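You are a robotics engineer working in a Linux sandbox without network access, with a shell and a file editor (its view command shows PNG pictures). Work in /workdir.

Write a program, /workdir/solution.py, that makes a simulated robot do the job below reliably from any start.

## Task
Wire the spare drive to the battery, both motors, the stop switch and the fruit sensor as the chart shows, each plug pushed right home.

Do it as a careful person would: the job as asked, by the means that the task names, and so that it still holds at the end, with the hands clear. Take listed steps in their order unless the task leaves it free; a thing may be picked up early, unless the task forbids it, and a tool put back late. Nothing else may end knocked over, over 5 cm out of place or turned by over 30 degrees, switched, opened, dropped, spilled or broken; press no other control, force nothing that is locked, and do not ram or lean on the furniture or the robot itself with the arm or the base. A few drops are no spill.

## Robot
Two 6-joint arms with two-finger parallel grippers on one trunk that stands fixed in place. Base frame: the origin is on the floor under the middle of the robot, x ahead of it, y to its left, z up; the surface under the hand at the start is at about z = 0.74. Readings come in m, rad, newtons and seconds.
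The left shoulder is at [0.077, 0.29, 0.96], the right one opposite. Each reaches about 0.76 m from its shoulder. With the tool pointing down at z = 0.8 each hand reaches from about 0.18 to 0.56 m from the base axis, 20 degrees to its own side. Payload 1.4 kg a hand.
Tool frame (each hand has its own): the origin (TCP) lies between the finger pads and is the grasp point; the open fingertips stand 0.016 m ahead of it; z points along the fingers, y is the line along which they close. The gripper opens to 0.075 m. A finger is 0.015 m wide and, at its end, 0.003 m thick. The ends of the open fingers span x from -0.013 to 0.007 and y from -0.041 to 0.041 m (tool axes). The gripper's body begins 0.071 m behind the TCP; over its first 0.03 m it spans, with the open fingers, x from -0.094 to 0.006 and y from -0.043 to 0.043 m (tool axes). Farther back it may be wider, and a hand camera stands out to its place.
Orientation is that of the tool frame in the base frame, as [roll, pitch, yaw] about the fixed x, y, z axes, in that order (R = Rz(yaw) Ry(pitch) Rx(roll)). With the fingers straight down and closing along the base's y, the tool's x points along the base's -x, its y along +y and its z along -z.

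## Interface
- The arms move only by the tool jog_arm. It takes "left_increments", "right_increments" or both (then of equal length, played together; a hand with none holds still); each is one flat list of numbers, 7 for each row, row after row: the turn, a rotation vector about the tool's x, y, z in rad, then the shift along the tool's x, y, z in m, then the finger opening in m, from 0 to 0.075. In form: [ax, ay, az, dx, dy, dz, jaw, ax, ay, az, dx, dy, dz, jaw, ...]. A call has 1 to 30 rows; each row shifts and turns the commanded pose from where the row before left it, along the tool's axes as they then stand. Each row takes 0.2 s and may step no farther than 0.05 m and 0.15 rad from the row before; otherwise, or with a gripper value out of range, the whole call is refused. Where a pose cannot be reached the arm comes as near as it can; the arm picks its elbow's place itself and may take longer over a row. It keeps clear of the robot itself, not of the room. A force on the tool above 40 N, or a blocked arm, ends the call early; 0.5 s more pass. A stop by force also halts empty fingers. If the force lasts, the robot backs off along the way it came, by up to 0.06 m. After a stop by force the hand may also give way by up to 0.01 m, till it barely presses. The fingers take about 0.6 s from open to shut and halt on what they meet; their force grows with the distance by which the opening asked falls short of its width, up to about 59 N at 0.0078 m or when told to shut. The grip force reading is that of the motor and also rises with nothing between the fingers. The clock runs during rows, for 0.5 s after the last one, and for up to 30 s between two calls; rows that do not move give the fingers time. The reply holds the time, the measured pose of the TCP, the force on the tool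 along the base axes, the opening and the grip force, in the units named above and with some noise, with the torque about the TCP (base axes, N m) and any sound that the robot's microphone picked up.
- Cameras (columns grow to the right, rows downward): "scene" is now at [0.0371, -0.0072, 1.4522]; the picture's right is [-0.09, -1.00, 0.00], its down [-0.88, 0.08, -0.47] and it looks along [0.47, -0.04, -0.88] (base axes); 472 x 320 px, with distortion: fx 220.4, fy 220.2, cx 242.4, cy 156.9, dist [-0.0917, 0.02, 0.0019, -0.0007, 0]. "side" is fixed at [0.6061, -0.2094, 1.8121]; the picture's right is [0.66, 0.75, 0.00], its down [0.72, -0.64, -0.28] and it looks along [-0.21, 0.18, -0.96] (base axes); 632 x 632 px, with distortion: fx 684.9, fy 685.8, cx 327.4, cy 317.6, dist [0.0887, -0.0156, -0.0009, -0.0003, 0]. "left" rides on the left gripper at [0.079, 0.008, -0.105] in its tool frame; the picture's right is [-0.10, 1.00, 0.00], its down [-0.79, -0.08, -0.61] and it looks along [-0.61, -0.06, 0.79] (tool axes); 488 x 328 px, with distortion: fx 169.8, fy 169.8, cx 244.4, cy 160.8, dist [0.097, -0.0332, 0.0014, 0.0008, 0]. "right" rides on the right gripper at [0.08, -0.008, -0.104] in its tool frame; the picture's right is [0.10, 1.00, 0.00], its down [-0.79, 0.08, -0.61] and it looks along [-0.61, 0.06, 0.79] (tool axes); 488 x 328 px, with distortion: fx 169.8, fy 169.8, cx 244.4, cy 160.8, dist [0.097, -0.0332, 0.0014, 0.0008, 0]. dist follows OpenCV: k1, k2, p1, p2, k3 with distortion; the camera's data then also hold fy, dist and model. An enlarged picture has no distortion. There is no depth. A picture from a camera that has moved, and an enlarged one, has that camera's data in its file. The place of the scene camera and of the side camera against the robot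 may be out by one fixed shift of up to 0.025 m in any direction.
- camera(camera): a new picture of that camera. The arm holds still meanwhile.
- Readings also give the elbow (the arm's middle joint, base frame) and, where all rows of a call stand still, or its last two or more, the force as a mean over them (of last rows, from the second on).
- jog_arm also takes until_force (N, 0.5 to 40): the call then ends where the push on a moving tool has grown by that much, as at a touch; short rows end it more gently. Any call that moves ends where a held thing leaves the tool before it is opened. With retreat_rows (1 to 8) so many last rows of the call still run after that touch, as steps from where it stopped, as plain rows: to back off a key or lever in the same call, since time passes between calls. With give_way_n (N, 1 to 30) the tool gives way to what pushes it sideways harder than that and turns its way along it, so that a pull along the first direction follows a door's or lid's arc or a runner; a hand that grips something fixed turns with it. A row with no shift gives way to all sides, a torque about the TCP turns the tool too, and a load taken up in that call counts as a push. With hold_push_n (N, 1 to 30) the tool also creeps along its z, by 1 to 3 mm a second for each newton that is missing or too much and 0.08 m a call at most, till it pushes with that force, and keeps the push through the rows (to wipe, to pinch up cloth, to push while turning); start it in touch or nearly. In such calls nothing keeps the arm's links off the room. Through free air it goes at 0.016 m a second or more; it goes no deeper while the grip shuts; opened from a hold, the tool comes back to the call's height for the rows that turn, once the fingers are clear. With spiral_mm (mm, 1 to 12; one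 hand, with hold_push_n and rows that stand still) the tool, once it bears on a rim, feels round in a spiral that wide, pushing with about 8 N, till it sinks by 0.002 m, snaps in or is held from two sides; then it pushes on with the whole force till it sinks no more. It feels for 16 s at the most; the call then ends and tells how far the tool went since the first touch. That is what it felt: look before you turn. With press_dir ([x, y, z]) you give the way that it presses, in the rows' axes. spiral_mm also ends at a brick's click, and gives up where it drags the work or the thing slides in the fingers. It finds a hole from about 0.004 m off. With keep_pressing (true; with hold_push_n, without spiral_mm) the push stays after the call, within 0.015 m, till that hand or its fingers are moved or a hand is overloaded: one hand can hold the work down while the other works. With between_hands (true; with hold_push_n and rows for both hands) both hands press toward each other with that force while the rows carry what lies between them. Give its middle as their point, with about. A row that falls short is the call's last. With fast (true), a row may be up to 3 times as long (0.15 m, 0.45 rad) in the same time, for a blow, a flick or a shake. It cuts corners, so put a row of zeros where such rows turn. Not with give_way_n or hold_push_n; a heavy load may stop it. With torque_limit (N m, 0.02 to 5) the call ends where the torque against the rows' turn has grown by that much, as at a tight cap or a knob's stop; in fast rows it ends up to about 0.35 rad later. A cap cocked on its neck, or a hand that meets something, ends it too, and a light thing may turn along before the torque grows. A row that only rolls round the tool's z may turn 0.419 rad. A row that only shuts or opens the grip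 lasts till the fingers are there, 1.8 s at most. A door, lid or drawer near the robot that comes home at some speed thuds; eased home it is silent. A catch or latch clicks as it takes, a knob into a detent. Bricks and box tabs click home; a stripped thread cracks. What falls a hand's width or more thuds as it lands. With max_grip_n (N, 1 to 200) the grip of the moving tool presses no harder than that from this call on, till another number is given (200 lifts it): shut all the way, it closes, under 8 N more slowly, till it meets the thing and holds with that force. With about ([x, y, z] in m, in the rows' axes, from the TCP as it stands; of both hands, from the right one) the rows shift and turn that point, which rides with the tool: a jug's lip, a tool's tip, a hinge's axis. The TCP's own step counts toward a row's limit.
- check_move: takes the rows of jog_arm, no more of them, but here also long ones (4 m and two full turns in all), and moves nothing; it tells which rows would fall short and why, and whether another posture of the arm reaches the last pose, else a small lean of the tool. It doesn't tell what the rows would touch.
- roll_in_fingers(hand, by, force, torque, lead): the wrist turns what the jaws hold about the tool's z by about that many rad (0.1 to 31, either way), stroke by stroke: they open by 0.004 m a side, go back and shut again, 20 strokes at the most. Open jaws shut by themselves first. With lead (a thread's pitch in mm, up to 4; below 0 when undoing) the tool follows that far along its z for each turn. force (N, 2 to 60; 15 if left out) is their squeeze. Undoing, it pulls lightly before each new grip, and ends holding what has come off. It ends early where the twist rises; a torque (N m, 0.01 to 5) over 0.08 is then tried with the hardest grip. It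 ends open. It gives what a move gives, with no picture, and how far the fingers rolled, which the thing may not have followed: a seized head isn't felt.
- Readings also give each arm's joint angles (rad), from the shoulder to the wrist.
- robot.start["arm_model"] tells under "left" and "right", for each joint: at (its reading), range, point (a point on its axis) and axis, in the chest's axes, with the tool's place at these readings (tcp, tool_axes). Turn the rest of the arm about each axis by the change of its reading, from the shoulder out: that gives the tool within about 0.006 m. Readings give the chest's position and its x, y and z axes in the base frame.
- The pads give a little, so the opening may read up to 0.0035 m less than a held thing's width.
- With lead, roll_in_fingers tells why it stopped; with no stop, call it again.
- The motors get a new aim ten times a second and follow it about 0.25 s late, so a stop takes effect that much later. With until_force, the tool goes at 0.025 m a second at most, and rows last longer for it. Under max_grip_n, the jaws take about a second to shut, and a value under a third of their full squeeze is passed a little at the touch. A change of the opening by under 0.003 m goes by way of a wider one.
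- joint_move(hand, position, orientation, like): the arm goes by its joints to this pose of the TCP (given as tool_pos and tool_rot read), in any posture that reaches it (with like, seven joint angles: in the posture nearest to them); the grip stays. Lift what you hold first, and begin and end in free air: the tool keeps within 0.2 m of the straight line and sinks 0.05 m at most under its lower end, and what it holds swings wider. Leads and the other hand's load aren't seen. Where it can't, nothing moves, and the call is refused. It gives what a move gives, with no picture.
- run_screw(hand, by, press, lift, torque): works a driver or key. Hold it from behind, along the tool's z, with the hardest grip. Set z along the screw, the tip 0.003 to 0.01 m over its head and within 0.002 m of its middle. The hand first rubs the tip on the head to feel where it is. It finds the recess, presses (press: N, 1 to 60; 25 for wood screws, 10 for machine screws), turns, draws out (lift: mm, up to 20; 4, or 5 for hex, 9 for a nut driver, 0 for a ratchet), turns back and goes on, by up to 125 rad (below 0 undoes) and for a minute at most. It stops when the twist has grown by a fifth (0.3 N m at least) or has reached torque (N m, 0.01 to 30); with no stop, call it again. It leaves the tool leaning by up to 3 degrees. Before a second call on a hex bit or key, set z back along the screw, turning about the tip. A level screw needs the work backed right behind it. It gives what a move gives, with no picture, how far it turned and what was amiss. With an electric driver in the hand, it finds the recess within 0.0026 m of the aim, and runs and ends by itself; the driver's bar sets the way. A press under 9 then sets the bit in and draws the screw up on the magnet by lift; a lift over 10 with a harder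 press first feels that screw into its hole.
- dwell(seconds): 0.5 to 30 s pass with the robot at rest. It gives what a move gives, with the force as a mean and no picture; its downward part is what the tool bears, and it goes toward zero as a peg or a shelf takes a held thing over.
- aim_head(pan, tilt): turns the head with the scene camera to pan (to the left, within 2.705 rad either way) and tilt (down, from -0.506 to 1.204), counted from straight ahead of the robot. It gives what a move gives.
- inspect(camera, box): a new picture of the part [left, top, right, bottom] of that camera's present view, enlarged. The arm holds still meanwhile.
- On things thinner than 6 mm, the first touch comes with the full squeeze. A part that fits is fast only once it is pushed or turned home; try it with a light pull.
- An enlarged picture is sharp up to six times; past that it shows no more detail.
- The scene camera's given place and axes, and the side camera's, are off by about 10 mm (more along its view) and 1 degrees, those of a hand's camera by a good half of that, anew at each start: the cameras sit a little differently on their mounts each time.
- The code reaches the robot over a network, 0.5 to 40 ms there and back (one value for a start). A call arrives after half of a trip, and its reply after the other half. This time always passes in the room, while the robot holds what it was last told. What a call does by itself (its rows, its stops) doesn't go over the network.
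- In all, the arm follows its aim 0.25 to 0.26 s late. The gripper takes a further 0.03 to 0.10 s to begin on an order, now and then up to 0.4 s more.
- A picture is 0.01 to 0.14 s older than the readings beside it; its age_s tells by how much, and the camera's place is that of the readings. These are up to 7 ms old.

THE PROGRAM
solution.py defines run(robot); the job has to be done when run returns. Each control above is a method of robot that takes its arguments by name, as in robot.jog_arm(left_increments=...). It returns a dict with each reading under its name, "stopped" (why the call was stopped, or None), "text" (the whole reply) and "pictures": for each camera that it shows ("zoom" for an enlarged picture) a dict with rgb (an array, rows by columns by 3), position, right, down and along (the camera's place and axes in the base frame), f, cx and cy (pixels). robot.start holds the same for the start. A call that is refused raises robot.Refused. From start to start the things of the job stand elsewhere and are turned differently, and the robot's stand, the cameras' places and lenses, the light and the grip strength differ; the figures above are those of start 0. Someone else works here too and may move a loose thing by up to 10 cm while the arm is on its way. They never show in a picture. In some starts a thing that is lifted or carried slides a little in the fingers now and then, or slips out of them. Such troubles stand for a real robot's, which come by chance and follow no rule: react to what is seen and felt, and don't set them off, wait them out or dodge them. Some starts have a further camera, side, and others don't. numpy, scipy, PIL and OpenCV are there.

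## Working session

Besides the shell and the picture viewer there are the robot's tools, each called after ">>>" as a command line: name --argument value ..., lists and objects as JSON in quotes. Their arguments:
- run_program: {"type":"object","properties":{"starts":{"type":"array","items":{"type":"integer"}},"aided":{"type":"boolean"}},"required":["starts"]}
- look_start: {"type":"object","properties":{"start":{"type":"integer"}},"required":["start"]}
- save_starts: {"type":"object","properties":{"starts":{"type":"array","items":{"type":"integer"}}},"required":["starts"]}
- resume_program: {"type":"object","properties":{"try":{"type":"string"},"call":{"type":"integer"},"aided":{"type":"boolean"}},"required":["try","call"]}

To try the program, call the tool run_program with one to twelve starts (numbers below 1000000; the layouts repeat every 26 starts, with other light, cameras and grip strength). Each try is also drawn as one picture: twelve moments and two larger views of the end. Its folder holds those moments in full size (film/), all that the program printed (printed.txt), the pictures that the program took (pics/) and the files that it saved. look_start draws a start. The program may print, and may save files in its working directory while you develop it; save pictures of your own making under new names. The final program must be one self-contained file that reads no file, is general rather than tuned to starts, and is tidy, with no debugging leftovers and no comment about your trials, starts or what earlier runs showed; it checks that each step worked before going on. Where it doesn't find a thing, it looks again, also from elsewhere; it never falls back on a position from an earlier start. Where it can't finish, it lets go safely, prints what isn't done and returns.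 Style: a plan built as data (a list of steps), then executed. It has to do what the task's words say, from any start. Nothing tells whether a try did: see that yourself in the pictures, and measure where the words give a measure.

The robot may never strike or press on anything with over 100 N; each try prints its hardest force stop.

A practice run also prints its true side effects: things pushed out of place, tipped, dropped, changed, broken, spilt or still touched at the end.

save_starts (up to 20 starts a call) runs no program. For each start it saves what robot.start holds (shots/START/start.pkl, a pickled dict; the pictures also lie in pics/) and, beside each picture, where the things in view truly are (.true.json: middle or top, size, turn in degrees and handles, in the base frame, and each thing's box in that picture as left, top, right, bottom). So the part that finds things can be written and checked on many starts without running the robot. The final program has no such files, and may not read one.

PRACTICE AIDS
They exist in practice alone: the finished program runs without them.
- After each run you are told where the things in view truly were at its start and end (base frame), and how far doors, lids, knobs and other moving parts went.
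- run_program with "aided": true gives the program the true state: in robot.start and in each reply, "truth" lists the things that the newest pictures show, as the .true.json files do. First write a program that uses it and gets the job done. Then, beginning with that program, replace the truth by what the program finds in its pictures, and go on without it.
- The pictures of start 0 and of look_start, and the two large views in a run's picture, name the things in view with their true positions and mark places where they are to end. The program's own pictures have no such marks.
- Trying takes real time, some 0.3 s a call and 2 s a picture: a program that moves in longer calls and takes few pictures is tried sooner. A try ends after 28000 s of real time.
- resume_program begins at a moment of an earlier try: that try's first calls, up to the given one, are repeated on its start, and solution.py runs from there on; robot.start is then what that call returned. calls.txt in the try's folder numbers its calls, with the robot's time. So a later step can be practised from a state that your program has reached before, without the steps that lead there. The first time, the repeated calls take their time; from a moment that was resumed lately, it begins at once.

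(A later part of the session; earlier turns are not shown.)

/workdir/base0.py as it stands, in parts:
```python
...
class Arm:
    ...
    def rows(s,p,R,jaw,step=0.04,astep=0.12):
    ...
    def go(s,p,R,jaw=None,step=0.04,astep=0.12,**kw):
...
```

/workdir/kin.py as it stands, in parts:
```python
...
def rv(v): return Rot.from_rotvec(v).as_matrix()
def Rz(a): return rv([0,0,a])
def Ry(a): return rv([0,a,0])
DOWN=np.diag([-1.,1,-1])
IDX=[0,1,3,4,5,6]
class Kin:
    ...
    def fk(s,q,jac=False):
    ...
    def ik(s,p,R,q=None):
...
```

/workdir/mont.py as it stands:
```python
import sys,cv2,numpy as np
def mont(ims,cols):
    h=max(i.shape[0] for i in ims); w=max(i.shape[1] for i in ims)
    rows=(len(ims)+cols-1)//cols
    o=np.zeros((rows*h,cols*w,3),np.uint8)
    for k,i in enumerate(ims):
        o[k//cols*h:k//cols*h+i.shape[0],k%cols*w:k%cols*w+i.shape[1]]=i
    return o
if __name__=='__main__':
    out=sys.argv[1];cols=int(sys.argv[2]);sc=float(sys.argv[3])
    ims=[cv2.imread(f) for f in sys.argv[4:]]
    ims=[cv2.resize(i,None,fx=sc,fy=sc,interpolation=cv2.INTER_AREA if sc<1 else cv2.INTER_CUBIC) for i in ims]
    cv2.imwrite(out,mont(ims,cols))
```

View /workdir/v/a.png

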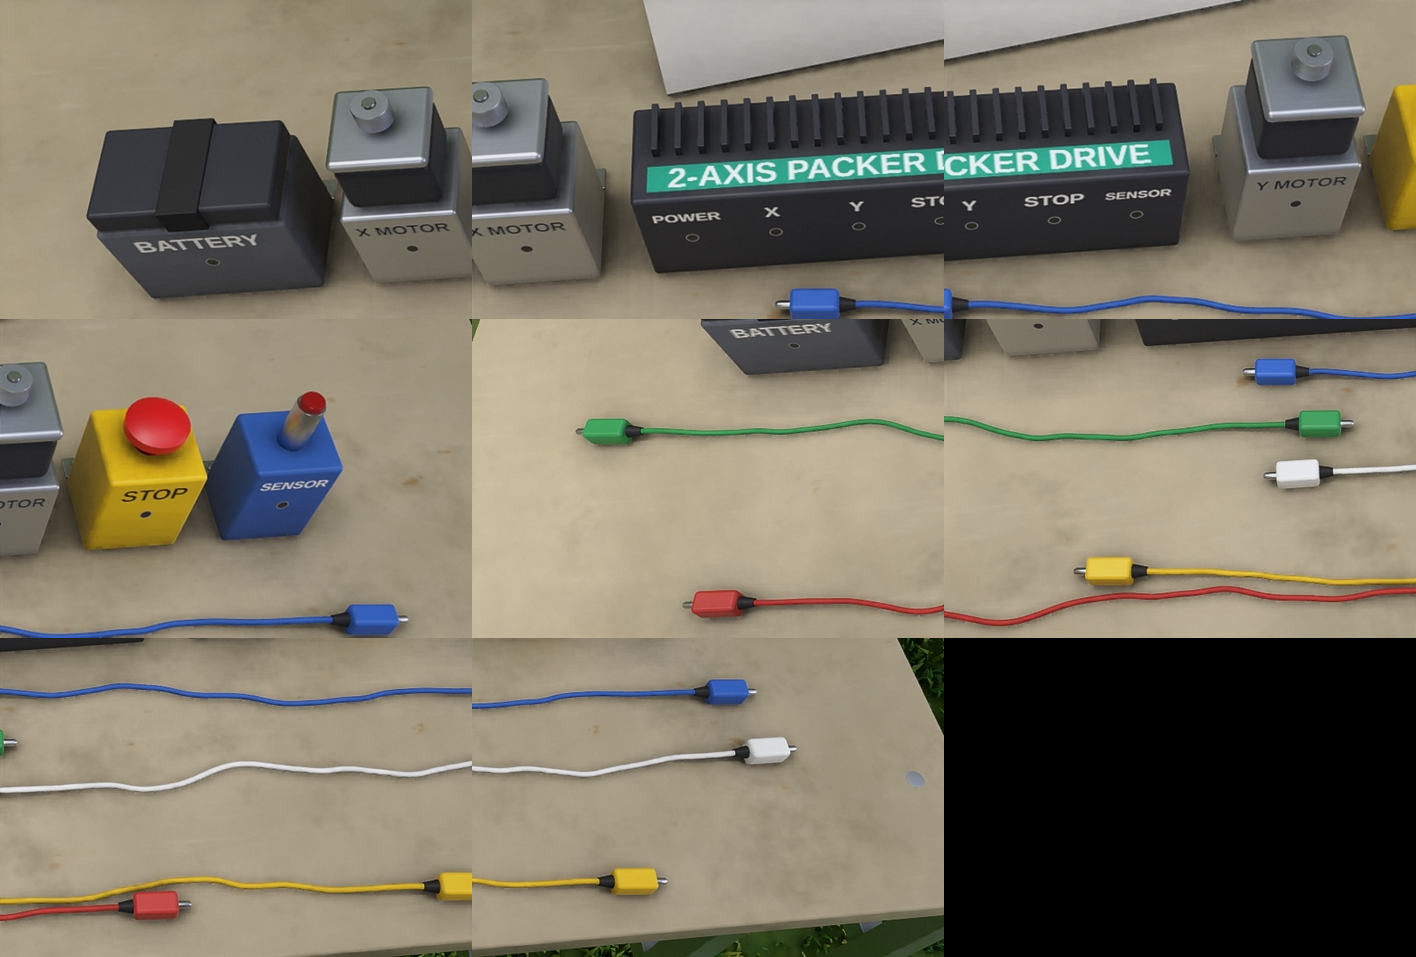

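View /workdir/v/b.png

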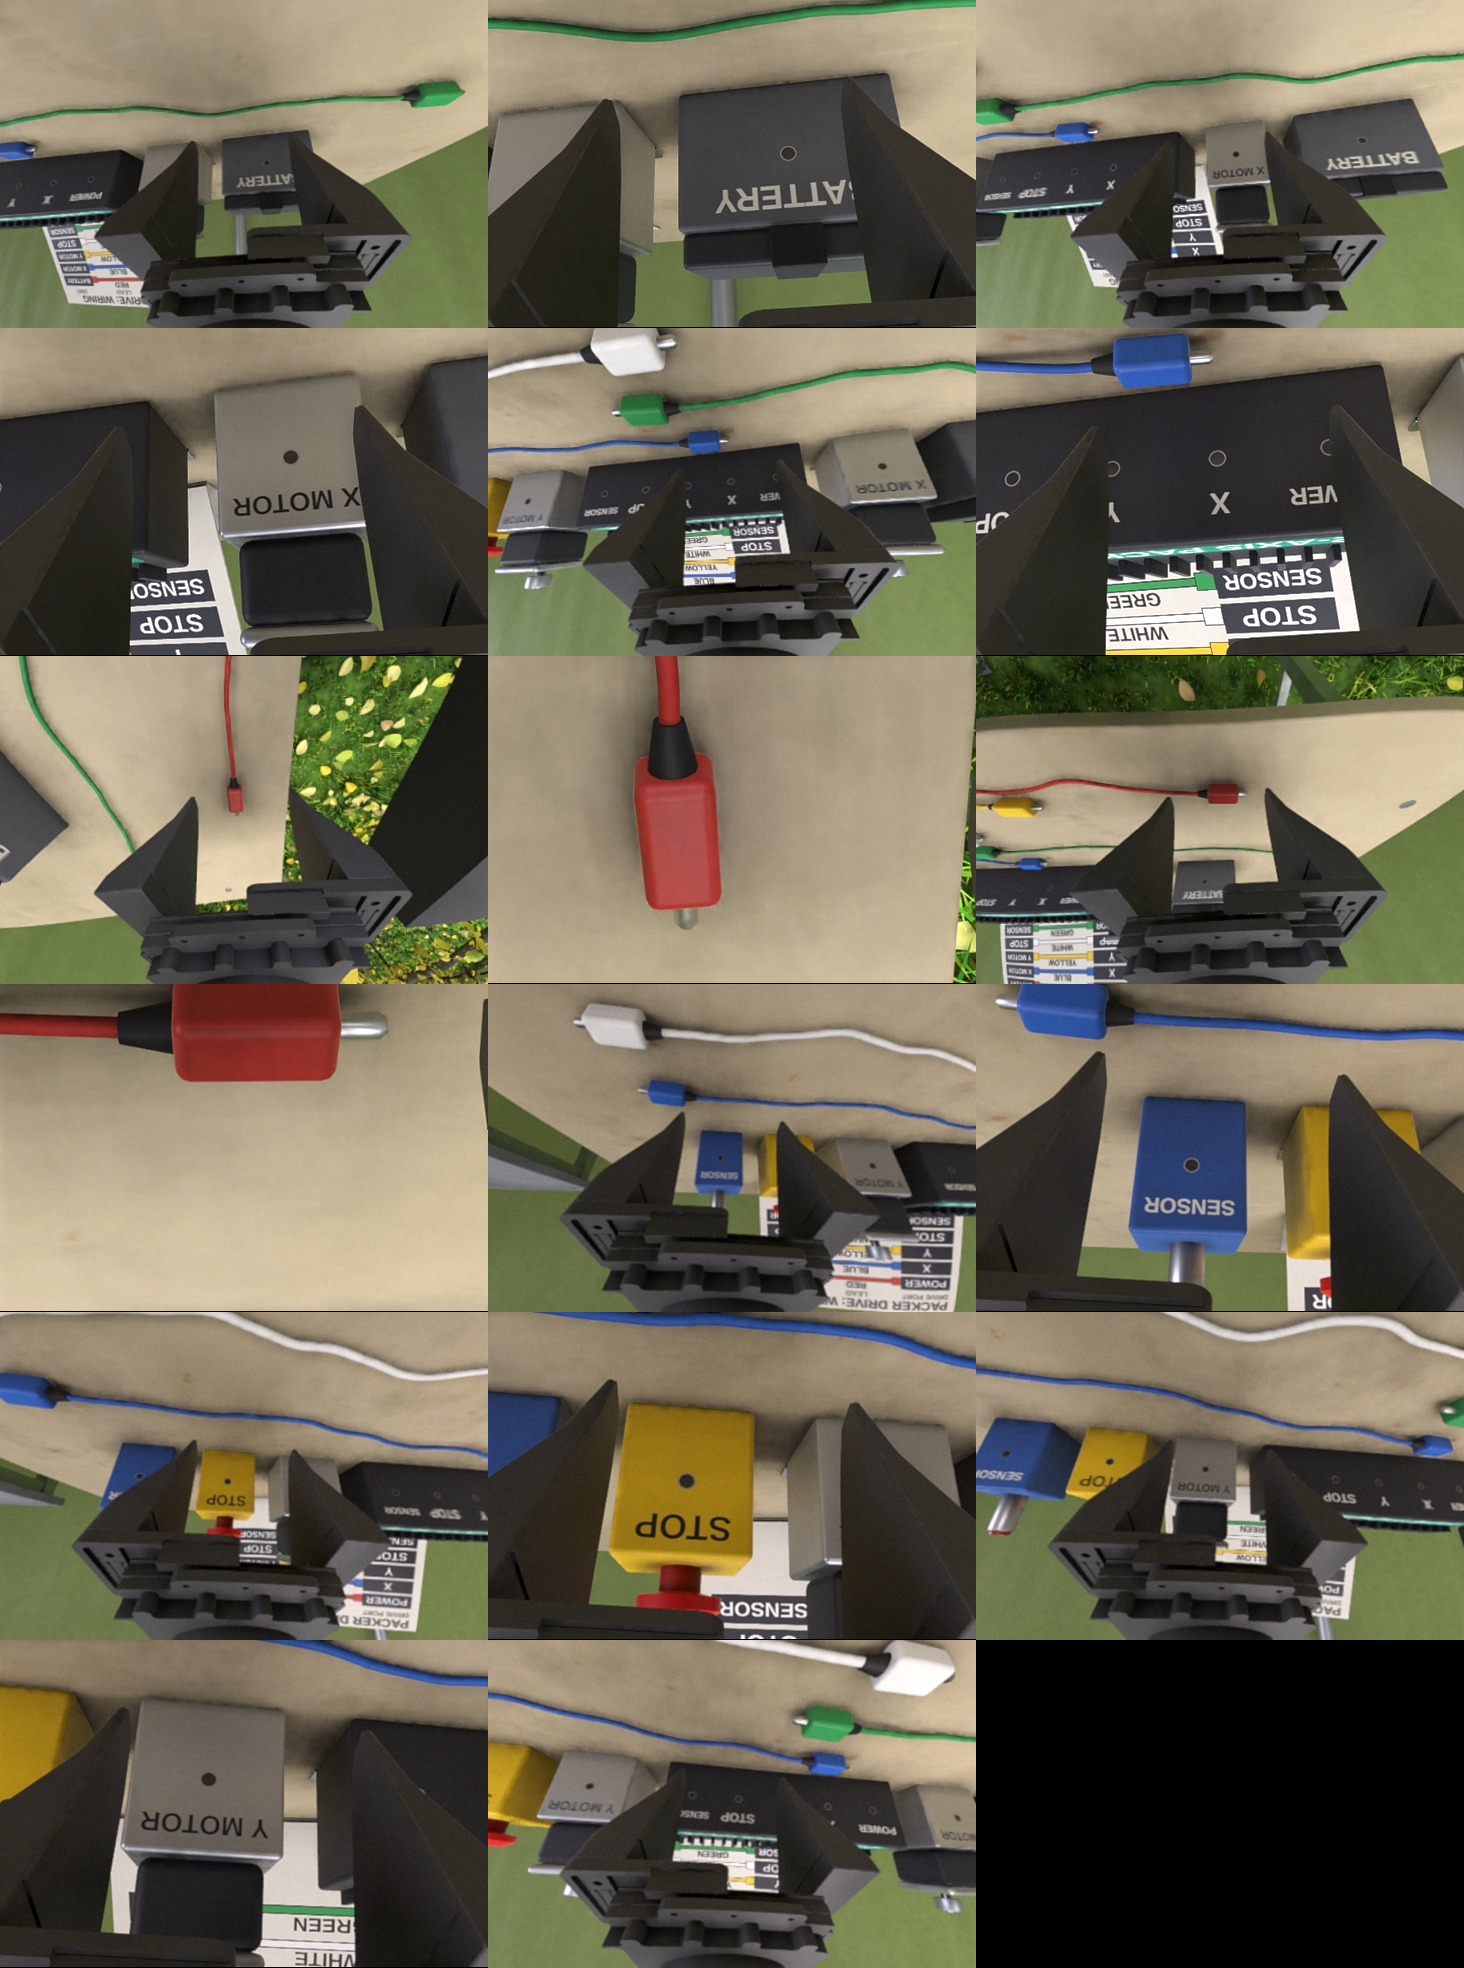

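```bash
cd /workdir; python3 mont.py v/c.png 2 1 runs/004_start0/pics/027_zoom.png runs/004_start0/pics/046_side.png
```

```text
(no output)
```

View /workdir/v/c.png

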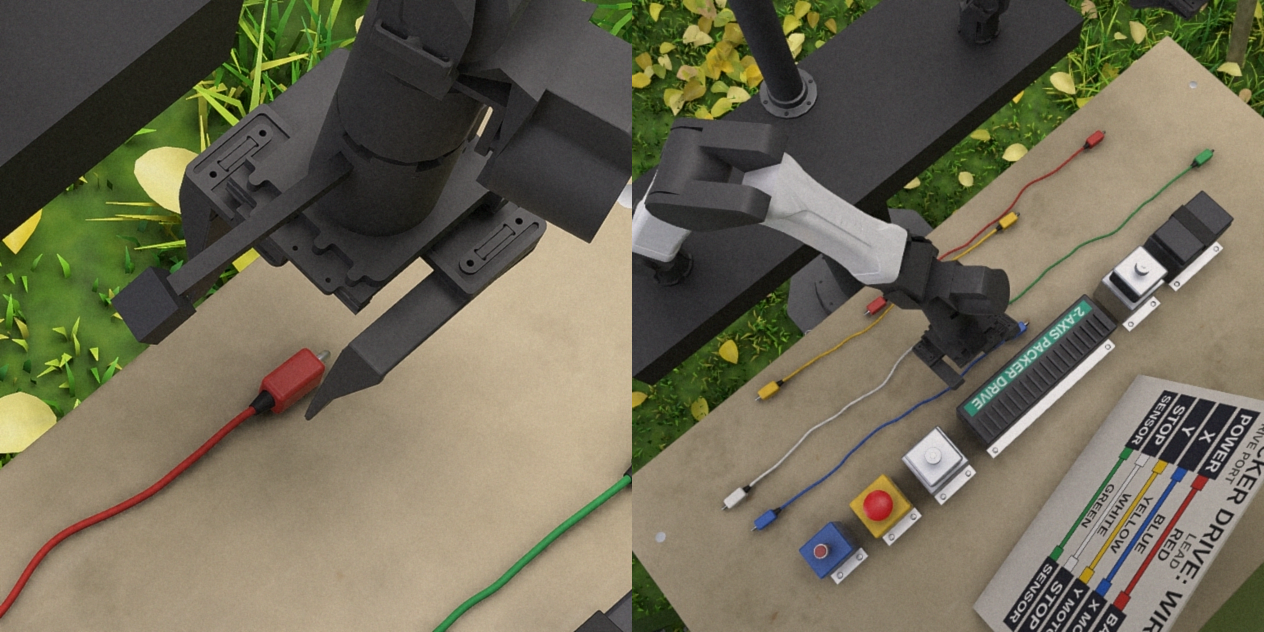

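```bash
cd /workdir; python3 mont.py v/a.png 2 2 runs/004_start0/pics/026_zoom.png runs/004_start0/pics/031_zoom.png runs/004_start0/pics/020_zoom.png runs/004_start0/pics/035_zoom.png; cat runs/004_start0/pics/026_zoom.json; python3 -c "
import PIL; print(PIL.__version__)
import matplotlib" ; python3 --version
```

```text
{"position": [0.2847, 0.2497, 0.9055], "right": [-0.9961, 0.0796, 0.0371], "down": [0.0851, 0.771, 0.6311], "along": [0.0216, 0.6318, -0.7748], "f": 927.1, "cx": 240.7, "cy": 276.2, "age_s": 0.118}12.3.0
Python 3.13.15Traceback (most recent call last):
  File "<string>", line 3, in <module>
    import matplotlib
ModuleNotFoundError: No module named 'matplotlib'
```

View /workdir/v/a.png

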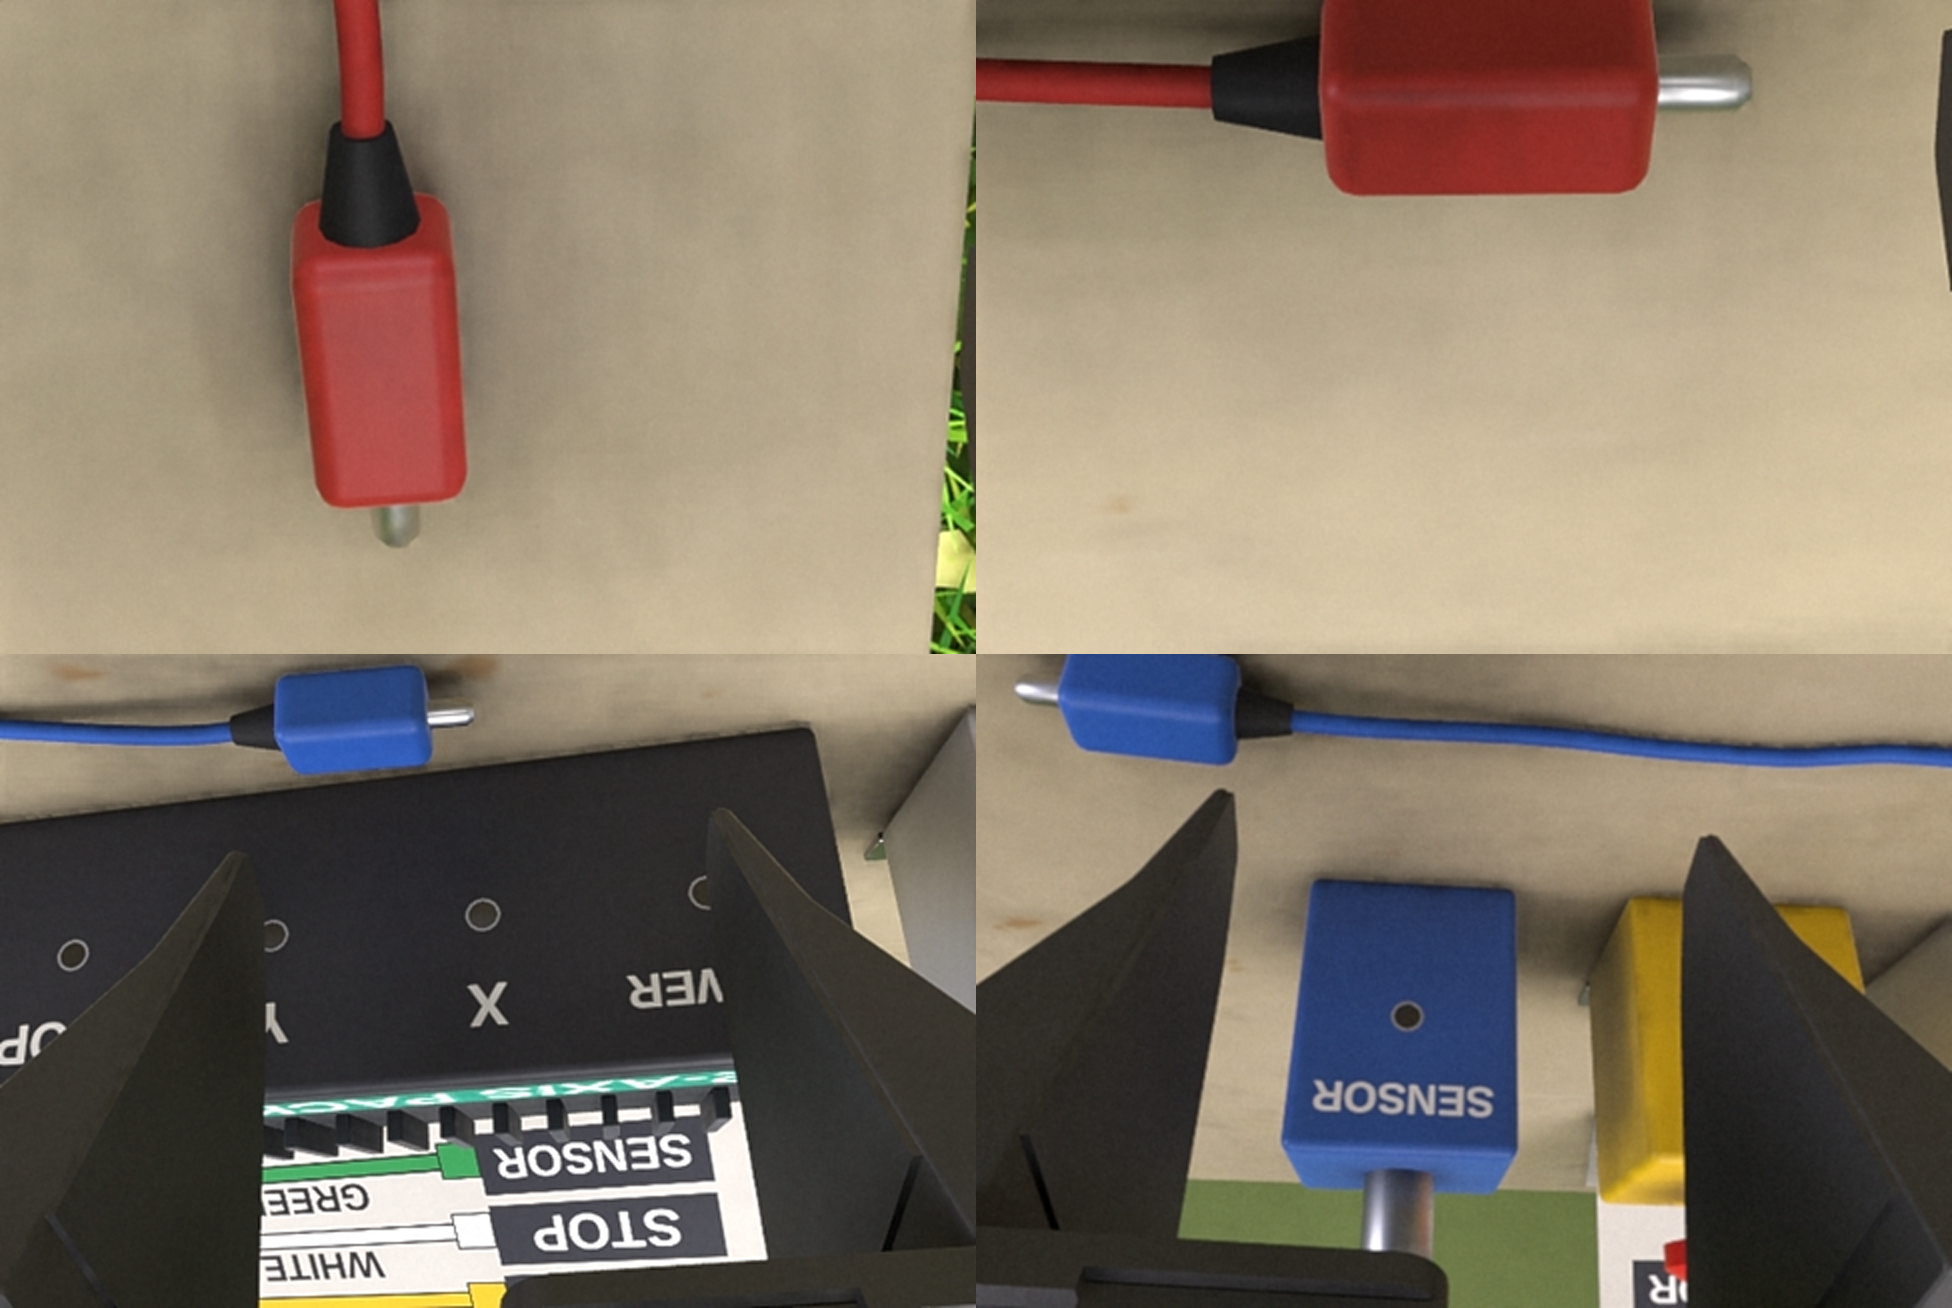

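```bash
cd /workdir; cat > geo1.py <<'E'
import numpy as np,cv2,pickle,json
from scipy.optimize import least_squares
from kin import *
L=pickle.load(open('runs/004_start0/log.pkl','rb'))
def proj(pic,P,dR=np.eye(3),dt=np.zeros(3)):
    R=dR@np.array([pic['right'],pic['down'],pic['along']]).T
    c=(np.atleast_2d(P)-pic['position']-dt)@R
    return c[:,:2]/c[:,2:]*pic['f']+[pic['cx'],pic['cy']]
def ray(pic,uv,dR=np.eye(3)):
    R=dR@np.array([pic['right'],pic['down'],pic['along']]).T
    return R@np.array([(uv[0]-pic['cx'])/pic['f'],(uv[1]-pic['cy'])/pic['f'],1])
obs=[(5,(605,112),(0.439,0.465)),(5,(716,284),(0.293,0.357)),(6,(331,53),(0.451,0.03)),(6,(375,104),(0.404,0)),(6,(354,154),(0.366,0.018)),(6,(165,252),(0.304,0.147)),(7,(156,267),(0.271,-0.108)),(8,(256,54),(0.414,-0.434)),(8,(297,112),(0.36,-0.448)),(8,(163,243),(0.266,-0.317))]
obs[0]=(5,(605-472,112),obs[0][2]);obs[1]=(5,(716-472,284),obs[1][2])
def res(x): return np.concatenate([proj(L[i]['pic'],[*p,0.748],rv(x[:3]),x[3:])[0]-uv for i,uv,p in obs])
s=least_squares(res,np.zeros(6));print(s.x,s.fun)
dR=rv(s.x[:3]);C=L[1]['pic']['position']+s.x[3:]
def onz(i,uv,z=0.74):
    d=ray(L[i]['pic'],uv,dR);return C+d*(z-C[2])/d[2]
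B=[(1,(153,297)),(1,(325,285)),(1,(372,282)),(2,(128,277)),(2,(185,273)),(3,(233,244)),(3,(290,241)),(3,(396,234)),(4,(83,231)),(4,(175,226)),(4,(222,222)),(4,(301,217))]
P=np.array([onz(*b) for b in B]);print(P)
k=np.polyfit(P[:,1],P[:,0],1);print(k)
def onf(i,uv):
    d=ray(L[i]['pic'],uv,dR);t=(k[1]+k[0]*C[1]-C[0])/(d[0]-k[0]*d[1]);return C+d*t
S=[(1,(213,262)),(1,(412,249)),(2,(220,238)),(2,(304,232)),(2,(387,226)),(3,(110,220)),(3,(192,214)),(3,(351,204)),(4,(146,195)),(4,(282,186))]
Q=np.array([onf(*b) for b in S]);print(Q);print(Q[:,1]-Q[4,1]);print(P[:,1]-Q[4,1])
print(np.array([onf(*b) for b in [(1,(97,231)),(1,(341,221)),(2,(124,209)),(2,(160,200)),(3,(245,168)),(3,(296,175)),(3,(417,168)),(4,(102,163)),(4,(207,159)),(4,(254,155)),(4,(343,151))]]))
E
python3 geo1.py
```

```text
[-0.0206 -0.0213 -0.0082 -0.0003 -0.0021 -0.0274] [ 0.6208 -0.1555 -0.4885  0.3397  0.6169 -0.9162  0.7219  0.5703 -0.6641 -0.2062 -0.475   0.2337  0.0639  0.1173 -0.3369 -0.781  -0.5824  0.398   0.573
  0.2829]
[[ 0.4875  0.3727  0.74  ]
 [ 0.4875  0.2639  0.74  ]
 [ 0.4873  0.2338  0.74  ]
 [ 0.4864  0.163   0.74  ]
 [ 0.4865  0.1278  0.74  ]
 [ 0.4868 -0.1284  0.74  ]
 [ 0.4861 -0.1648  0.74  ]
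 [ 0.4859 -0.2332  0.74  ]
 [ 0.4864 -0.2633  0.74  ]
 [ 0.4853 -0.3255  0.74  ]
 [ 0.4859 -0.3578  0.74  ]
 [ 0.4855 -0.412   0.74  ]]
[0.0023 0.4866]
[[ 0.4873  0.3207  0.775 ]
 [ 0.487   0.1986  0.7749]
 [ 0.4868  0.1004  0.7751]
 [ 0.4867  0.0499  0.7756]
 [ 0.4866 -0.0004  0.7762]
 [ 0.4865 -0.0502  0.7762]
 [ 0.4863 -0.1001  0.7768]
 [ 0.4861 -0.1981  0.7764]
 [ 0.4859 -0.2956  0.7774]
 [ 0.4857 -0.3849  0.7775]]
[ 0.321   0.199   0.1007  0.0502  0.     -0.0498 -0.0997 -0.1977 -0.2952 -0.3846]
[ 0.3731  0.2642  0.2342  0.1633  0.1282 -0.1281 -0.1645 -0.2329 -0.2629 -0.3251 -0.3574 -0.4117]
[[ 0.4874  0.3714  0.815 ]
 [ 0.4871  0.2314  0.8093]
 [ 0.4869  0.1495  0.8107]
 [ 0.4869  0.1276  0.8171]
 [ 0.4863 -0.1285  0.8197]
 [ 0.4862 -0.1597  0.8098]
 [ 0.486  -0.2323  0.809 ]
 [ 0.486  -0.2579  0.8145]
 [ 0.4858 -0.3246  0.8117]
 [ 0.4858 -0.354   0.8127]
 [ 0.4856 -0.4114  0.811 ]]
```

```bash
cd /workdir; sed -n '/^def rv/,/^if __name__/p' kin.py | head -n -1 > kinlib.py; cat > exp3.py <<'E'
def T(yaw,tilt): return Rz(np.radians(yaw))@Ry(-np.radians(tilt))@DOWN
def run(robot):
    L=Arm(robot,'left');K=Kin(robot.start,'left')
    L.go([0.38,0.25,0.88],T(0,35))
    q0,e,m=K.ik(L.p,L.R)
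    def goq(q,**kw):
        p,R=K.fk(q); rows=L.rows(p,R,0.075)
        L.last=robot.jog_arm(left_increments=[float(x) for r in rows for x in r]); L.p=p;L.R=R
        qm=np.array(L.last['left_joint angles'])[IDX]
        print('cmd',(q-q0)*1000,'meas',np.round((qm-q0)*1000),L.last['left_ft_force'],L.last['time_s'])
    for a in (0,.005,.01,.015,.02,.03,.04,.05,.06,.07,.08,.08,.07,.06,.05,.04,.03,.02,.01,0,-.01,-.02,-.03,-.04,-.042,-.044,-.046,-.048,0.06,0.06,-0.06,-0.06,0.0):
        goq(q0+a)
    for i in range(3):
        r=robot.dwell(seconds=2); print(np.round((np.array(r['left_joint angles'])[IDX]-q0)*1000))
E
cat base0.py kinlib.py exp3.py > solution.py
```

```text
(no output)
```

>>> run_program --starts '[0,5,7]'

```text
start 0: the program ran to its end; ended at 34 s after 37 calls; force stops 0; side effects: none; picture: runs/005_start0/film.png
truly, at the start (base frame, m): red lead middle [0.282, 0.125, 0.743]; red plug middle [0.293, 0.357, 0.748], turned 135.0 degrees; red plug middle [0.271, -0.108, 0.748], turned 51.0 degrees; blue lead middle [0.432, -0.202, 0.743]; blue plug middle [0.451, 0.03, 0.748], turned 39.0 degrees; blue plug middle [0.414, -0.434, 0.748], turned 119.0 degrees; yellow lead middle [0.285, -0.085, 0.743]; yellow plug middle [0.304, 0.147, 0.748], turned 105.0 degrees; yellow plug middle [0.266, -0.317, 0.748], turned 143.0 degrees; white lead middle [0.363, -0.215, 0.743]; white plug middle [0.366, 0.018, 0.748], turned 82.0 degrees; white plug middle [0.36, -0.448, 0.748], turned 51.0 degrees; green lead middle [0.422, 0.232, 0.743]; green plug middle [0.439, 0.465, 0.748], turned 60.0 degrees; green plug middle [0.404, 0.0, 0.748], turned 64.0 degrees
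truly, at the end (base frame, m): red lead middle [0.282, 0.125, 0.743]; red plug middle [0.293, 0.357, 0.748], turned 135.0 degrees; red plug middle [0.271, -0.108, 0.748], turned 51.0 degrees; blue lead middle [0.432, -0.202, 0.743]; blue plug middle [0.451, 0.03, 0.748], turned 39.0 degrees; blue plug middle [0.414, -0.434, 0.748], turned 119.0 degrees; yellow lead middle [0.285, -0.085, 0.743]; yellow plug middle [0.304, 0.147, 0.748], turned 105.0 degrees; yellow plug middle [0.266, -0.317, 0.748], turned 143.0 degrees; white lead middle [0.363, -0.215, 0.743]; white plug middle [0.366, 0.018, 0.748], turned 82.0 degrees; white plug middle [0.36, -0.448, 0.748], turned 51.0 degrees; green lead middle [0.422, 0.232, 0.743]; green plug middle [0.439, 0.465, 0.748], turned 60.0 degrees; green plug middle [0.404, 0.0, 0.748], turned 64.0 degrees
. 12. 14. 16. 15.] [0.2, 0.8, 1.8] 6.1
cmd [40. 40. 40. 40. 40. 40.] meas [31. 31. 26. 17. 26. 24.] [0.4, 0.7, 0.9] 6.8
cmd [50. 50. 50. 50. 50. 50.] meas [38. 42. 31. 33. 33. 34.] [-0.8, 0.6, 1.7] 7.5
cmd [60. 60. 60. 60. 60. 60.] meas [50. 45. 45. 43. 44. 48.] [-0.7, 0.7, 1.0] 8.2
cmd [70. 70. 70. 70. 70. 70.] meas [62. 59. 52. 57. 56. 60.] [0.3, 0.9, 1.4] 9.0
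cmd [80. 80. 80. 80. 80. 80.] meas [75. 70. 64. 64. 70. 73.] [0.8, 0.3, 1.7] 9.7
cmd [80. 80. 80. 80. 80. 80.] meas [75. 70. 66. 64. 73. 76.] [-0.3, 1.6, 1.4] 10.4
cmd [70. 70. 70. 70. 70. 70.] meas [69. 70. 66. 64. 72. 74.] [0.6, -0.8, -0.1] 11.1
cmd [60. 60. 60. 60. 60. 60.] meas [68. 70. 66. 64. 70. 69.] [-0.7, -1.1, -0.4] 11.8
cmd [50. 50. 50. 50. 50. 50.] meas [59. 68. 66. 64. 59. 59.] [-0.2, -0.2, -1.9] 12.6
cmd [40. 40. 40. 40. 40. 40.] meas [50. 63. 54. 57. 52. 48.] [0.5, -0.4, -1.4] 13.3
cmd [30. 30. 30. 30. 30. 30.] meas [41. 52. 42. 50. 42. 38.] [-0.3, -1.5, -1.6] 14.0
cmd [20. 20. 20. 20. 20. 20.] meas [27. 42. 33. 38. 31. 27.] [0.0, -1.0, -1.9] 14.7
cmd [10. 10. 10. 10. 10. 10.] meas [13. 37. 19. 31. 17. 15.] [0.5, 0.0, -2.3] 15.4
cmd [0. 0. 0. 0. 0. 0.] meas [ 3. 19. 17. 17.  7.  3.] [-0.4, -0.9, -1.3] 16.2
cmd [-10. -10. -10. -10. -10. -10.] meas [-7.  7.  9.  7. -3. -6.] [-0.7, -0.3, -0.9] 16.9
cmd [-20. -20. -20. -20. -20. -20.] meas [-13.   0.  -5.  -2. -12. -16.] [0.3, -1.1, -2.5] 17.6
cmd [-30. -30. -30. -30. -30. -30.] meas [-23. -11. -12. -11. -19. -25.] [-0.3, -0.5, -0.7] 18.3
cmd [-40. -40. -40. -40. -40. -40.] meas [-32. -21. -23. -18. -28. -36.] [0.0, -0.3, -1.6] 19.0
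cmd [-42. -42. -42. -42. -42. -42.] meas [-34. -21. -25. -27. -30. -37.] [0.0, -0.6, -1.4] 19.8
cmd [-44. -44. -44. -44. -44. -44.] meas [-37. -26. -25. -32. -35. -41.] [0.6, -0.2, -1.7] 20.5
cmd [-46. -46. -46. -46. -46. -46.] meas [-39. -26. -32. -34. -38. -43.] [-0.2, -0.3, -0.9] 21.2
cmd [-48. -48. -48. -48. -48. -48.] meas [-41. -28. -33. -34. -38. -43.] [0.8, -0.4, -1.2] 21.9
cmd [60. 60. 60. 60. 60. 60.] meas [52. 52. 49. 42. 38. 36.] [0.0, 0.6, 0.5] 23.0
cmd [60. 60. 60. 60. 60. 60.] meas [54. 52. 50. 45. 49. 52.] [0.6, 0.6, 0.3] 23.8
cmd [-60. -60. -60. -60. -60. -60.] meas [-46. -47. -42. -35. -33. -41.] [0.4, -0.2, -1.6] 24.9
cmd [-60. -60. -60. -60. -60. -60.] meas [-46. -47. -42. -42. -45. -50.] [-0.3, -0.2, -1.9] 25.6
cmd [0. 0. 0. 0. 0. 0.] meas [ -7. -14. -11. -21. -17. -18.] [0.2, -0.2, -0.2] 26.5
[ -6. -14.  -9. -16.  -9. -11.]
[ -6. -12.  -9. -16.  -9. -11.]
[ -4. -12.  -7. -16.  -9.  -9.]

start 5: the program ran to its end; ended at 35 s after 37 calls; force stops 0; side effects: none; picture: runs/005_start5/film.png
truly, at the start (base frame, m): red lead middle [0.348, 0.158, 0.743]; red plug middle [0.363, 0.39, 0.748], turned 134.0 degrees; red plug middle [0.332, -0.074, 0.748], turned 50.0 degrees; blue lead middle [0.496, -0.166, 0.743]; blue plug middle [0.485, 0.066, 0.748], turned 46.0 degrees; blue plug middle [0.507, -0.399, 0.748], turned 127.0 degrees; yellow lead middle [0.354, -0.166, 0.743]; yellow plug middle [0.369, 0.067, 0.748], turned 106.0 degrees; yellow plug middle [0.34, -0.398, 0.748], turned 144.0 degrees; white lead middle [0.429, -0.198, 0.743]; white plug middle [0.428, 0.035, 0.748], turned 82.0 degrees; white plug middle [0.428, -0.43, 0.748], turned 51.0 degrees; green lead middle [0.515, 0.208, 0.743]; green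 plug middle [0.534, 0.438, 0.748], turned 49.0 degrees; green plug middle [0.509, -0.025, 0.748], turned 62.0 degrees
truly, at the end (base frame, m): red lead middle [0.348, 0.158, 0.743]; red plug middle [0.363, 0.39, 0.748], turned 134.0 degrees; red plug middle [0.332, -0.074, 0.748], turned 50.0 degrees; blue lead middle [0.496, -0.166, 0.743]; blue plug middle [0.485, 0.066, 0.748], turned 46.0 degrees; blue plug middle [0.507, -0.399, 0.748], turned 127.0 degrees; yellow lead middle [0.354, -0.166, 0.743]; yellow plug middle [0.369, 0.067, 0.748], turned 106.0 degrees; yellow plug middle [0.34, -0.398, 0.748], turned 144.0 degrees; white lead middle [0.429, -0.198, 0.743]; white plug middle [0.428, 0.035, 0.748], turned 82.0 degrees; white plug middle [0.428, -0.43, 0.748], turned 51.0 degrees; green lead middle [0.515, 0.208, 0.743]; green plug middle [0.534, 0.438, 0.748], turned 49.0 degrees; green plug middle [0.509, -0.025, 0.748], turned 62.0 degrees
. 18. 19. 17. 17.] [1.8, 0.2, 1.3] 6.2
cmd [40. 40. 40. 40. 40. 40.] meas [32. 22. 25. 30. 28. 26.] [0.4, 0.9, 1.4] 6.9
cmd [50. 50. 50. 50. 50. 50.] meas [42. 32. 34. 42. 35. 34.] [0.4, 0.4, 1.7] 7.6
cmd [60. 60. 60. 60. 60. 60.] meas [49. 37. 51. 49. 44. 46.] [0.4, 0.9, 1.5] 8.3
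cmd [70. 70. 70. 70. 70. 70.] meas [63. 50. 62. 59. 54. 52.] [0.2, 0.7, 1.7] 9.1
cmd [80. 80. 80. 80. 80. 80.] meas [74. 62. 65. 70. 68. 67.] [0.6, 0.1, 0.9] 9.8
cmd [80. 80. 80. 80. 80. 80.] meas [74. 64. 67. 70. 70. 69.] [0.8, 1.2, 1.3] 10.5
cmd [70. 70. 70. 70. 70. 70.] meas [68. 62. 65. 70. 70. 67.] [-0.7, -0.6, -0.3] 11.5
cmd [60. 60. 60. 60. 60. 60.] meas [67. 62. 65. 70. 70. 67.] [-0.7, -0.3, -1.1] 12.2
cmd [50. 50. 50. 50. 50. 50.] meas [54. 62. 65. 68. 63. 62.] [0.3, -0.7, -1.7] 12.9
cmd [40. 40. 40. 40. 40. 40.] meas [44. 53. 60. 61. 54. 53.] [0.0, -1.1, -1.9] 13.7
cmd [30. 30. 30. 30. 30. 30.] meas [33. 43. 50. 56. 42. 38.] [0.4, -1.3, -2.0] 14.4
cmd [20. 20. 20. 20. 20. 20.] meas [25. 37. 39. 40. 31. 32.] [-0.6, 0.5, -1.1] 15.1
cmd [10. 10. 10. 10. 10. 10.] meas [21. 23. 38. 24. 26. 22.] [-0.4, -1.0, -1.5] 15.9
cmd [0. 0. 0. 0. 0. 0.] meas [ 7. 11. 25. 17. 12. 13.] [-0.6, -1.1, -2.2] 16.6
cmd [-10. -10. -10. -10. -10. -10.] meas [-3.  1. 17.  9.  5.  6.] [-0.6, -1.5, -0.9] 17.3
cmd [-20. -20. -20. -20. -20. -20.] meas [-12. -12.   6.   2.  -5.  -6.] [-0.1, 0.0, -0.7] 18.1
cmd [-30. -30. -30. -30. -30. -30.] meas [-21. -20.  -6.  -5. -14. -13.] [-0.8, -0.5, -2.2] 18.8
cmd [-40. -40. -40. -40. -40. -40.] meas [-31. -24. -18. -21. -24. -29.] [-0.6, -0.9, -2.2] 19.7
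cmd [-42. -42. -42. -42. -42. -42.] meas [-35. -26. -27. -25. -28. -29.] [-0.1, -0.1, -2.2] 20.4
cmd [-44. -44. -44. -44. -44. -44.] meas [-36. -29. -27. -25. -31. -29.] [-0.7, -1.0, -1.8] 21.2
cmd [-46. -46. -46. -46. -46. -46.] meas [-38. -31. -27. -25. -33. -32.] [0.9, -1.6, -1.2] 21.9
cmd [-48. -48. -48. -48. -48. -48.] meas [-40. -36. -27. -28. -35. -32.] [-0.1, -0.8, -1.1] 22.6
cmd [60. 60. 60. 60. 60. 60.] meas [53. 43. 51. 51. 38. 38.] [0.2, 0.8, -0.5] 23.8
cmd [60. 60. 60. 60. 60. 60.] meas [54. 43. 51. 54. 49. 52.] [0.6, 0.3, 1.9] 24.5
cmd [-60. -60. -60. -60. -60. -60.] meas [-52. -36. -46. -44. -35. -41.] [-0.4, 0.2, -1.7] 25.6
cmd [-60. -60. -60. -60. -60. -60.] meas [-54. -38. -46. -47. -49. -51.] [-1.4, 0.3, -1.6] 26.4
cmd [0. 0. 0. 0. 0. 0.] meas [-12. -10.  -4. -21. -19. -22.] [-0.7, 0.8, 0.9] 27.4
[-12.  -8.  -4. -16. -14. -16.]
[-12.  -8.  -4. -16. -14. -16.]
[-12.  -8.  -4. -16. -14. -15.]

start 7: the program ran to its end; ended at 34 s after 37 calls; force stops 0; side effects: none; picture: runs/005_start7/film.png
truly, at the start (base frame, m): red lead middle [0.341, 0.178, 0.743]; red plug middle [0.361, 0.41, 0.748], turned 78.0 degrees; red plug middle [0.334, -0.055, 0.748], turned 101.0 degrees; blue lead middle [0.499, -0.144, 0.743]; blue plug middle [0.486, 0.088, 0.748], turned 46.0 degrees; blue plug middle [0.512, -0.376, 0.748], turned 127.0 degrees; yellow lead middle [0.362, -0.082, 0.743]; yellow plug middle [0.363, 0.151, 0.748], turned 90.0 degrees; yellow plug middle [0.365, -0.315, 0.748], turned 106.0 degrees; white lead middle [0.403, -0.154, 0.743]; white plug middle [0.435, 0.076, 0.748], turned 72.0 degrees; white plug middle [0.382, -0.386, 0.748], turned 79.0 degrees; green lead middle [0.427, 0.141, 0.743];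 green plug middle [0.467, 0.37, 0.748], turned -59.0 degrees; green plug middle [0.39, -0.087, 0.748], turned -121.0 degrees
truly, at the end (base frame, m): red lead middle [0.341, 0.178, 0.743]; red plug middle [0.361, 0.41, 0.748], turned 78.0 degrees; red plug middle [0.334, -0.055, 0.748], turned 101.0 degrees; blue lead middle [0.499, -0.144, 0.743]; blue plug middle [0.486, 0.088, 0.748], turned 46.0 degrees; blue plug middle [0.512, -0.376, 0.748], turned 127.0 degrees; yellow lead middle [0.362, -0.082, 0.743]; yellow plug middle [0.363, 0.151, 0.748], turned 90.0 degrees; yellow plug middle [0.365, -0.315, 0.748], turned 106.0 degrees; white lead middle [0.403, -0.154, 0.743]; white plug middle [0.435, 0.076, 0.748], turned 72.0 degrees; white plug middle [0.382, -0.386, 0.748], turned 79.0 degrees; green lead middle [0.427, 0.141, 0.743]; green plug middle [0.467, 0.37, 0.748], turned -59.0 degrees; green plug middle [0.39, -0.087, 0.748], turned -121.0 degrees; wiring chart middle [0.788, 0.125, 0.873], turned -81.0 degrees
 19. 21. 19. 19.] [-0.2, 1.1, 2.2] 6.1
cmd [40. 40. 40. 40. 40. 40.] meas [28. 26. 28. 22. 24. 26.] [0.6, 0.9, 1.8] 6.8
cmd [50. 50. 50. 50. 50. 50.] meas [42. 38. 38. 31. 37. 34.] [0.4, 0.3, 1.1] 7.5
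cmd [60. 60. 60. 60. 60. 60.] meas [51. 40. 50. 42. 45. 48.] [0.3, 1.0, 1.1] 8.2
cmd [70. 70. 70. 70. 70. 70.] meas [61. 52. 57. 55. 56. 57.] [0.8, 0.2, 1.9] 8.9
cmd [80. 80. 80. 80. 80. 80.] meas [72. 63. 66. 66. 68. 64.] [0.1, 0.8, 1.6] 9.6
cmd [80. 80. 80. 80. 80. 80.] meas [74. 63. 70. 69. 70. 67.] [-0.3, 0.9, 1.2] 10.3
cmd [70. 70. 70. 70. 70. 70.] meas [72. 63. 70. 71. 70. 69.] [-2.9, 1.7, 0.1] 11.0
cmd [60. 60. 60. 60. 60. 60.] meas [67. 63. 70. 71. 68. 67.] [-1.9, 0.2, -1.6] 11.7
cmd [50. 50. 50. 50. 50. 50.] meas [58. 61. 70. 68. 63. 60.] [-0.6, -0.7, -1.0] 12.4
cmd [40. 40. 40. 40. 40. 40.] meas [44. 59. 56. 59. 49. 48.] [-0.4, -0.8, -1.5] 13.1
cmd [30. 30. 30. 30. 30. 30.] meas [35. 49. 49. 50. 38. 41.] [0.2, -1.0, -2.6] 13.8
cmd [20. 20. 20. 20. 20. 20.] meas [25. 35. 38. 40. 28. 31.] [-1.1, -1.1, -1.9] 14.6
cmd [10. 10. 10. 10. 10. 10.] meas [16. 24. 35. 26. 24. 24.] [-0.9, -1.3, -2.4] 15.3
cmd [0. 0. 0. 0. 0. 0.] meas [ 4. 16. 17. 21.  9. 13.] [-1.1, -1.8, -1.6] 16.2
cmd [-10. -10. -10. -10. -10. -10.] meas [-3.  7.  7. 15.  3.  3.] [-0.3, -0.3, -2.2] 16.9
cmd [-20. -20. -20. -20. -20. -20.] meas [-10.  -7.   3.   1.  -7.  -8.] [-1.3, -0.2, -1.7] 17.6
cmd [-30. -30. -30. -30. -30. -30.] meas [-22. -14. -11.  -6. -17. -16.] [0.5, -0.9, -1.9] 18.4
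cmd [-40. -40. -40. -40. -40. -40.] meas [-36. -26. -16. -20. -28. -27.] [-0.9, 0.0, -2.5] 19.1
cmd [-42. -42. -42. -42. -42. -42.] meas [-36. -26. -28. -23. -31. -29.] [-0.5, -1.2, -2.7] 19.8
cmd [-44. -44. -44. -44. -44. -44.] meas [-36. -26. -28. -25. -30. -30.] [0.2, -0.2, -1.7] 20.5
cmd [-46. -46. -46. -46. -46. -46.] meas [-38. -28. -28. -30. -33. -30.] [-0.1, -1.3, -1.2] 21.2
cmd [-48. -48. -48. -48. -48. -48.] meas [-42. -30. -30. -30. -38. -34.] [-1.7, -1.3, -1.5] 21.9
cmd [60. 60. 60. 60. 60. 60.] meas [56. 51. 50. 43. 42. 45.] [0.2, 0.9, 0.8] 23.0
cmd [60. 60. 60. 60. 60. 60.] meas [60. 51. 52. 45. 51. 57.] [0.0, 0.4, 1.2] 23.7
cmd [-60. -60. -60. -60. -60. -60.] meas [-47. -44. -42. -39. -31. -37.] [0.0, -1.4, -0.7] 24.8
cmd [-60. -60. -60. -60. -60. -60.] meas [-49. -44. -44. -44. -45. -44.] [-1.1, -0.3, -1.3] 25.5
cmd [0. 0. 0. 0. 0. 0.] meas [ -8. -12.  -9. -27. -17. -20.] [-0.4, 0.6, 0.5] 26.4
[ -7. -11.  -5. -20. -10. -11.]
[ -7. -11.  -5. -20. -10. -11.]
[ -7.  -9.  -4. -20. -10. -11.]
```

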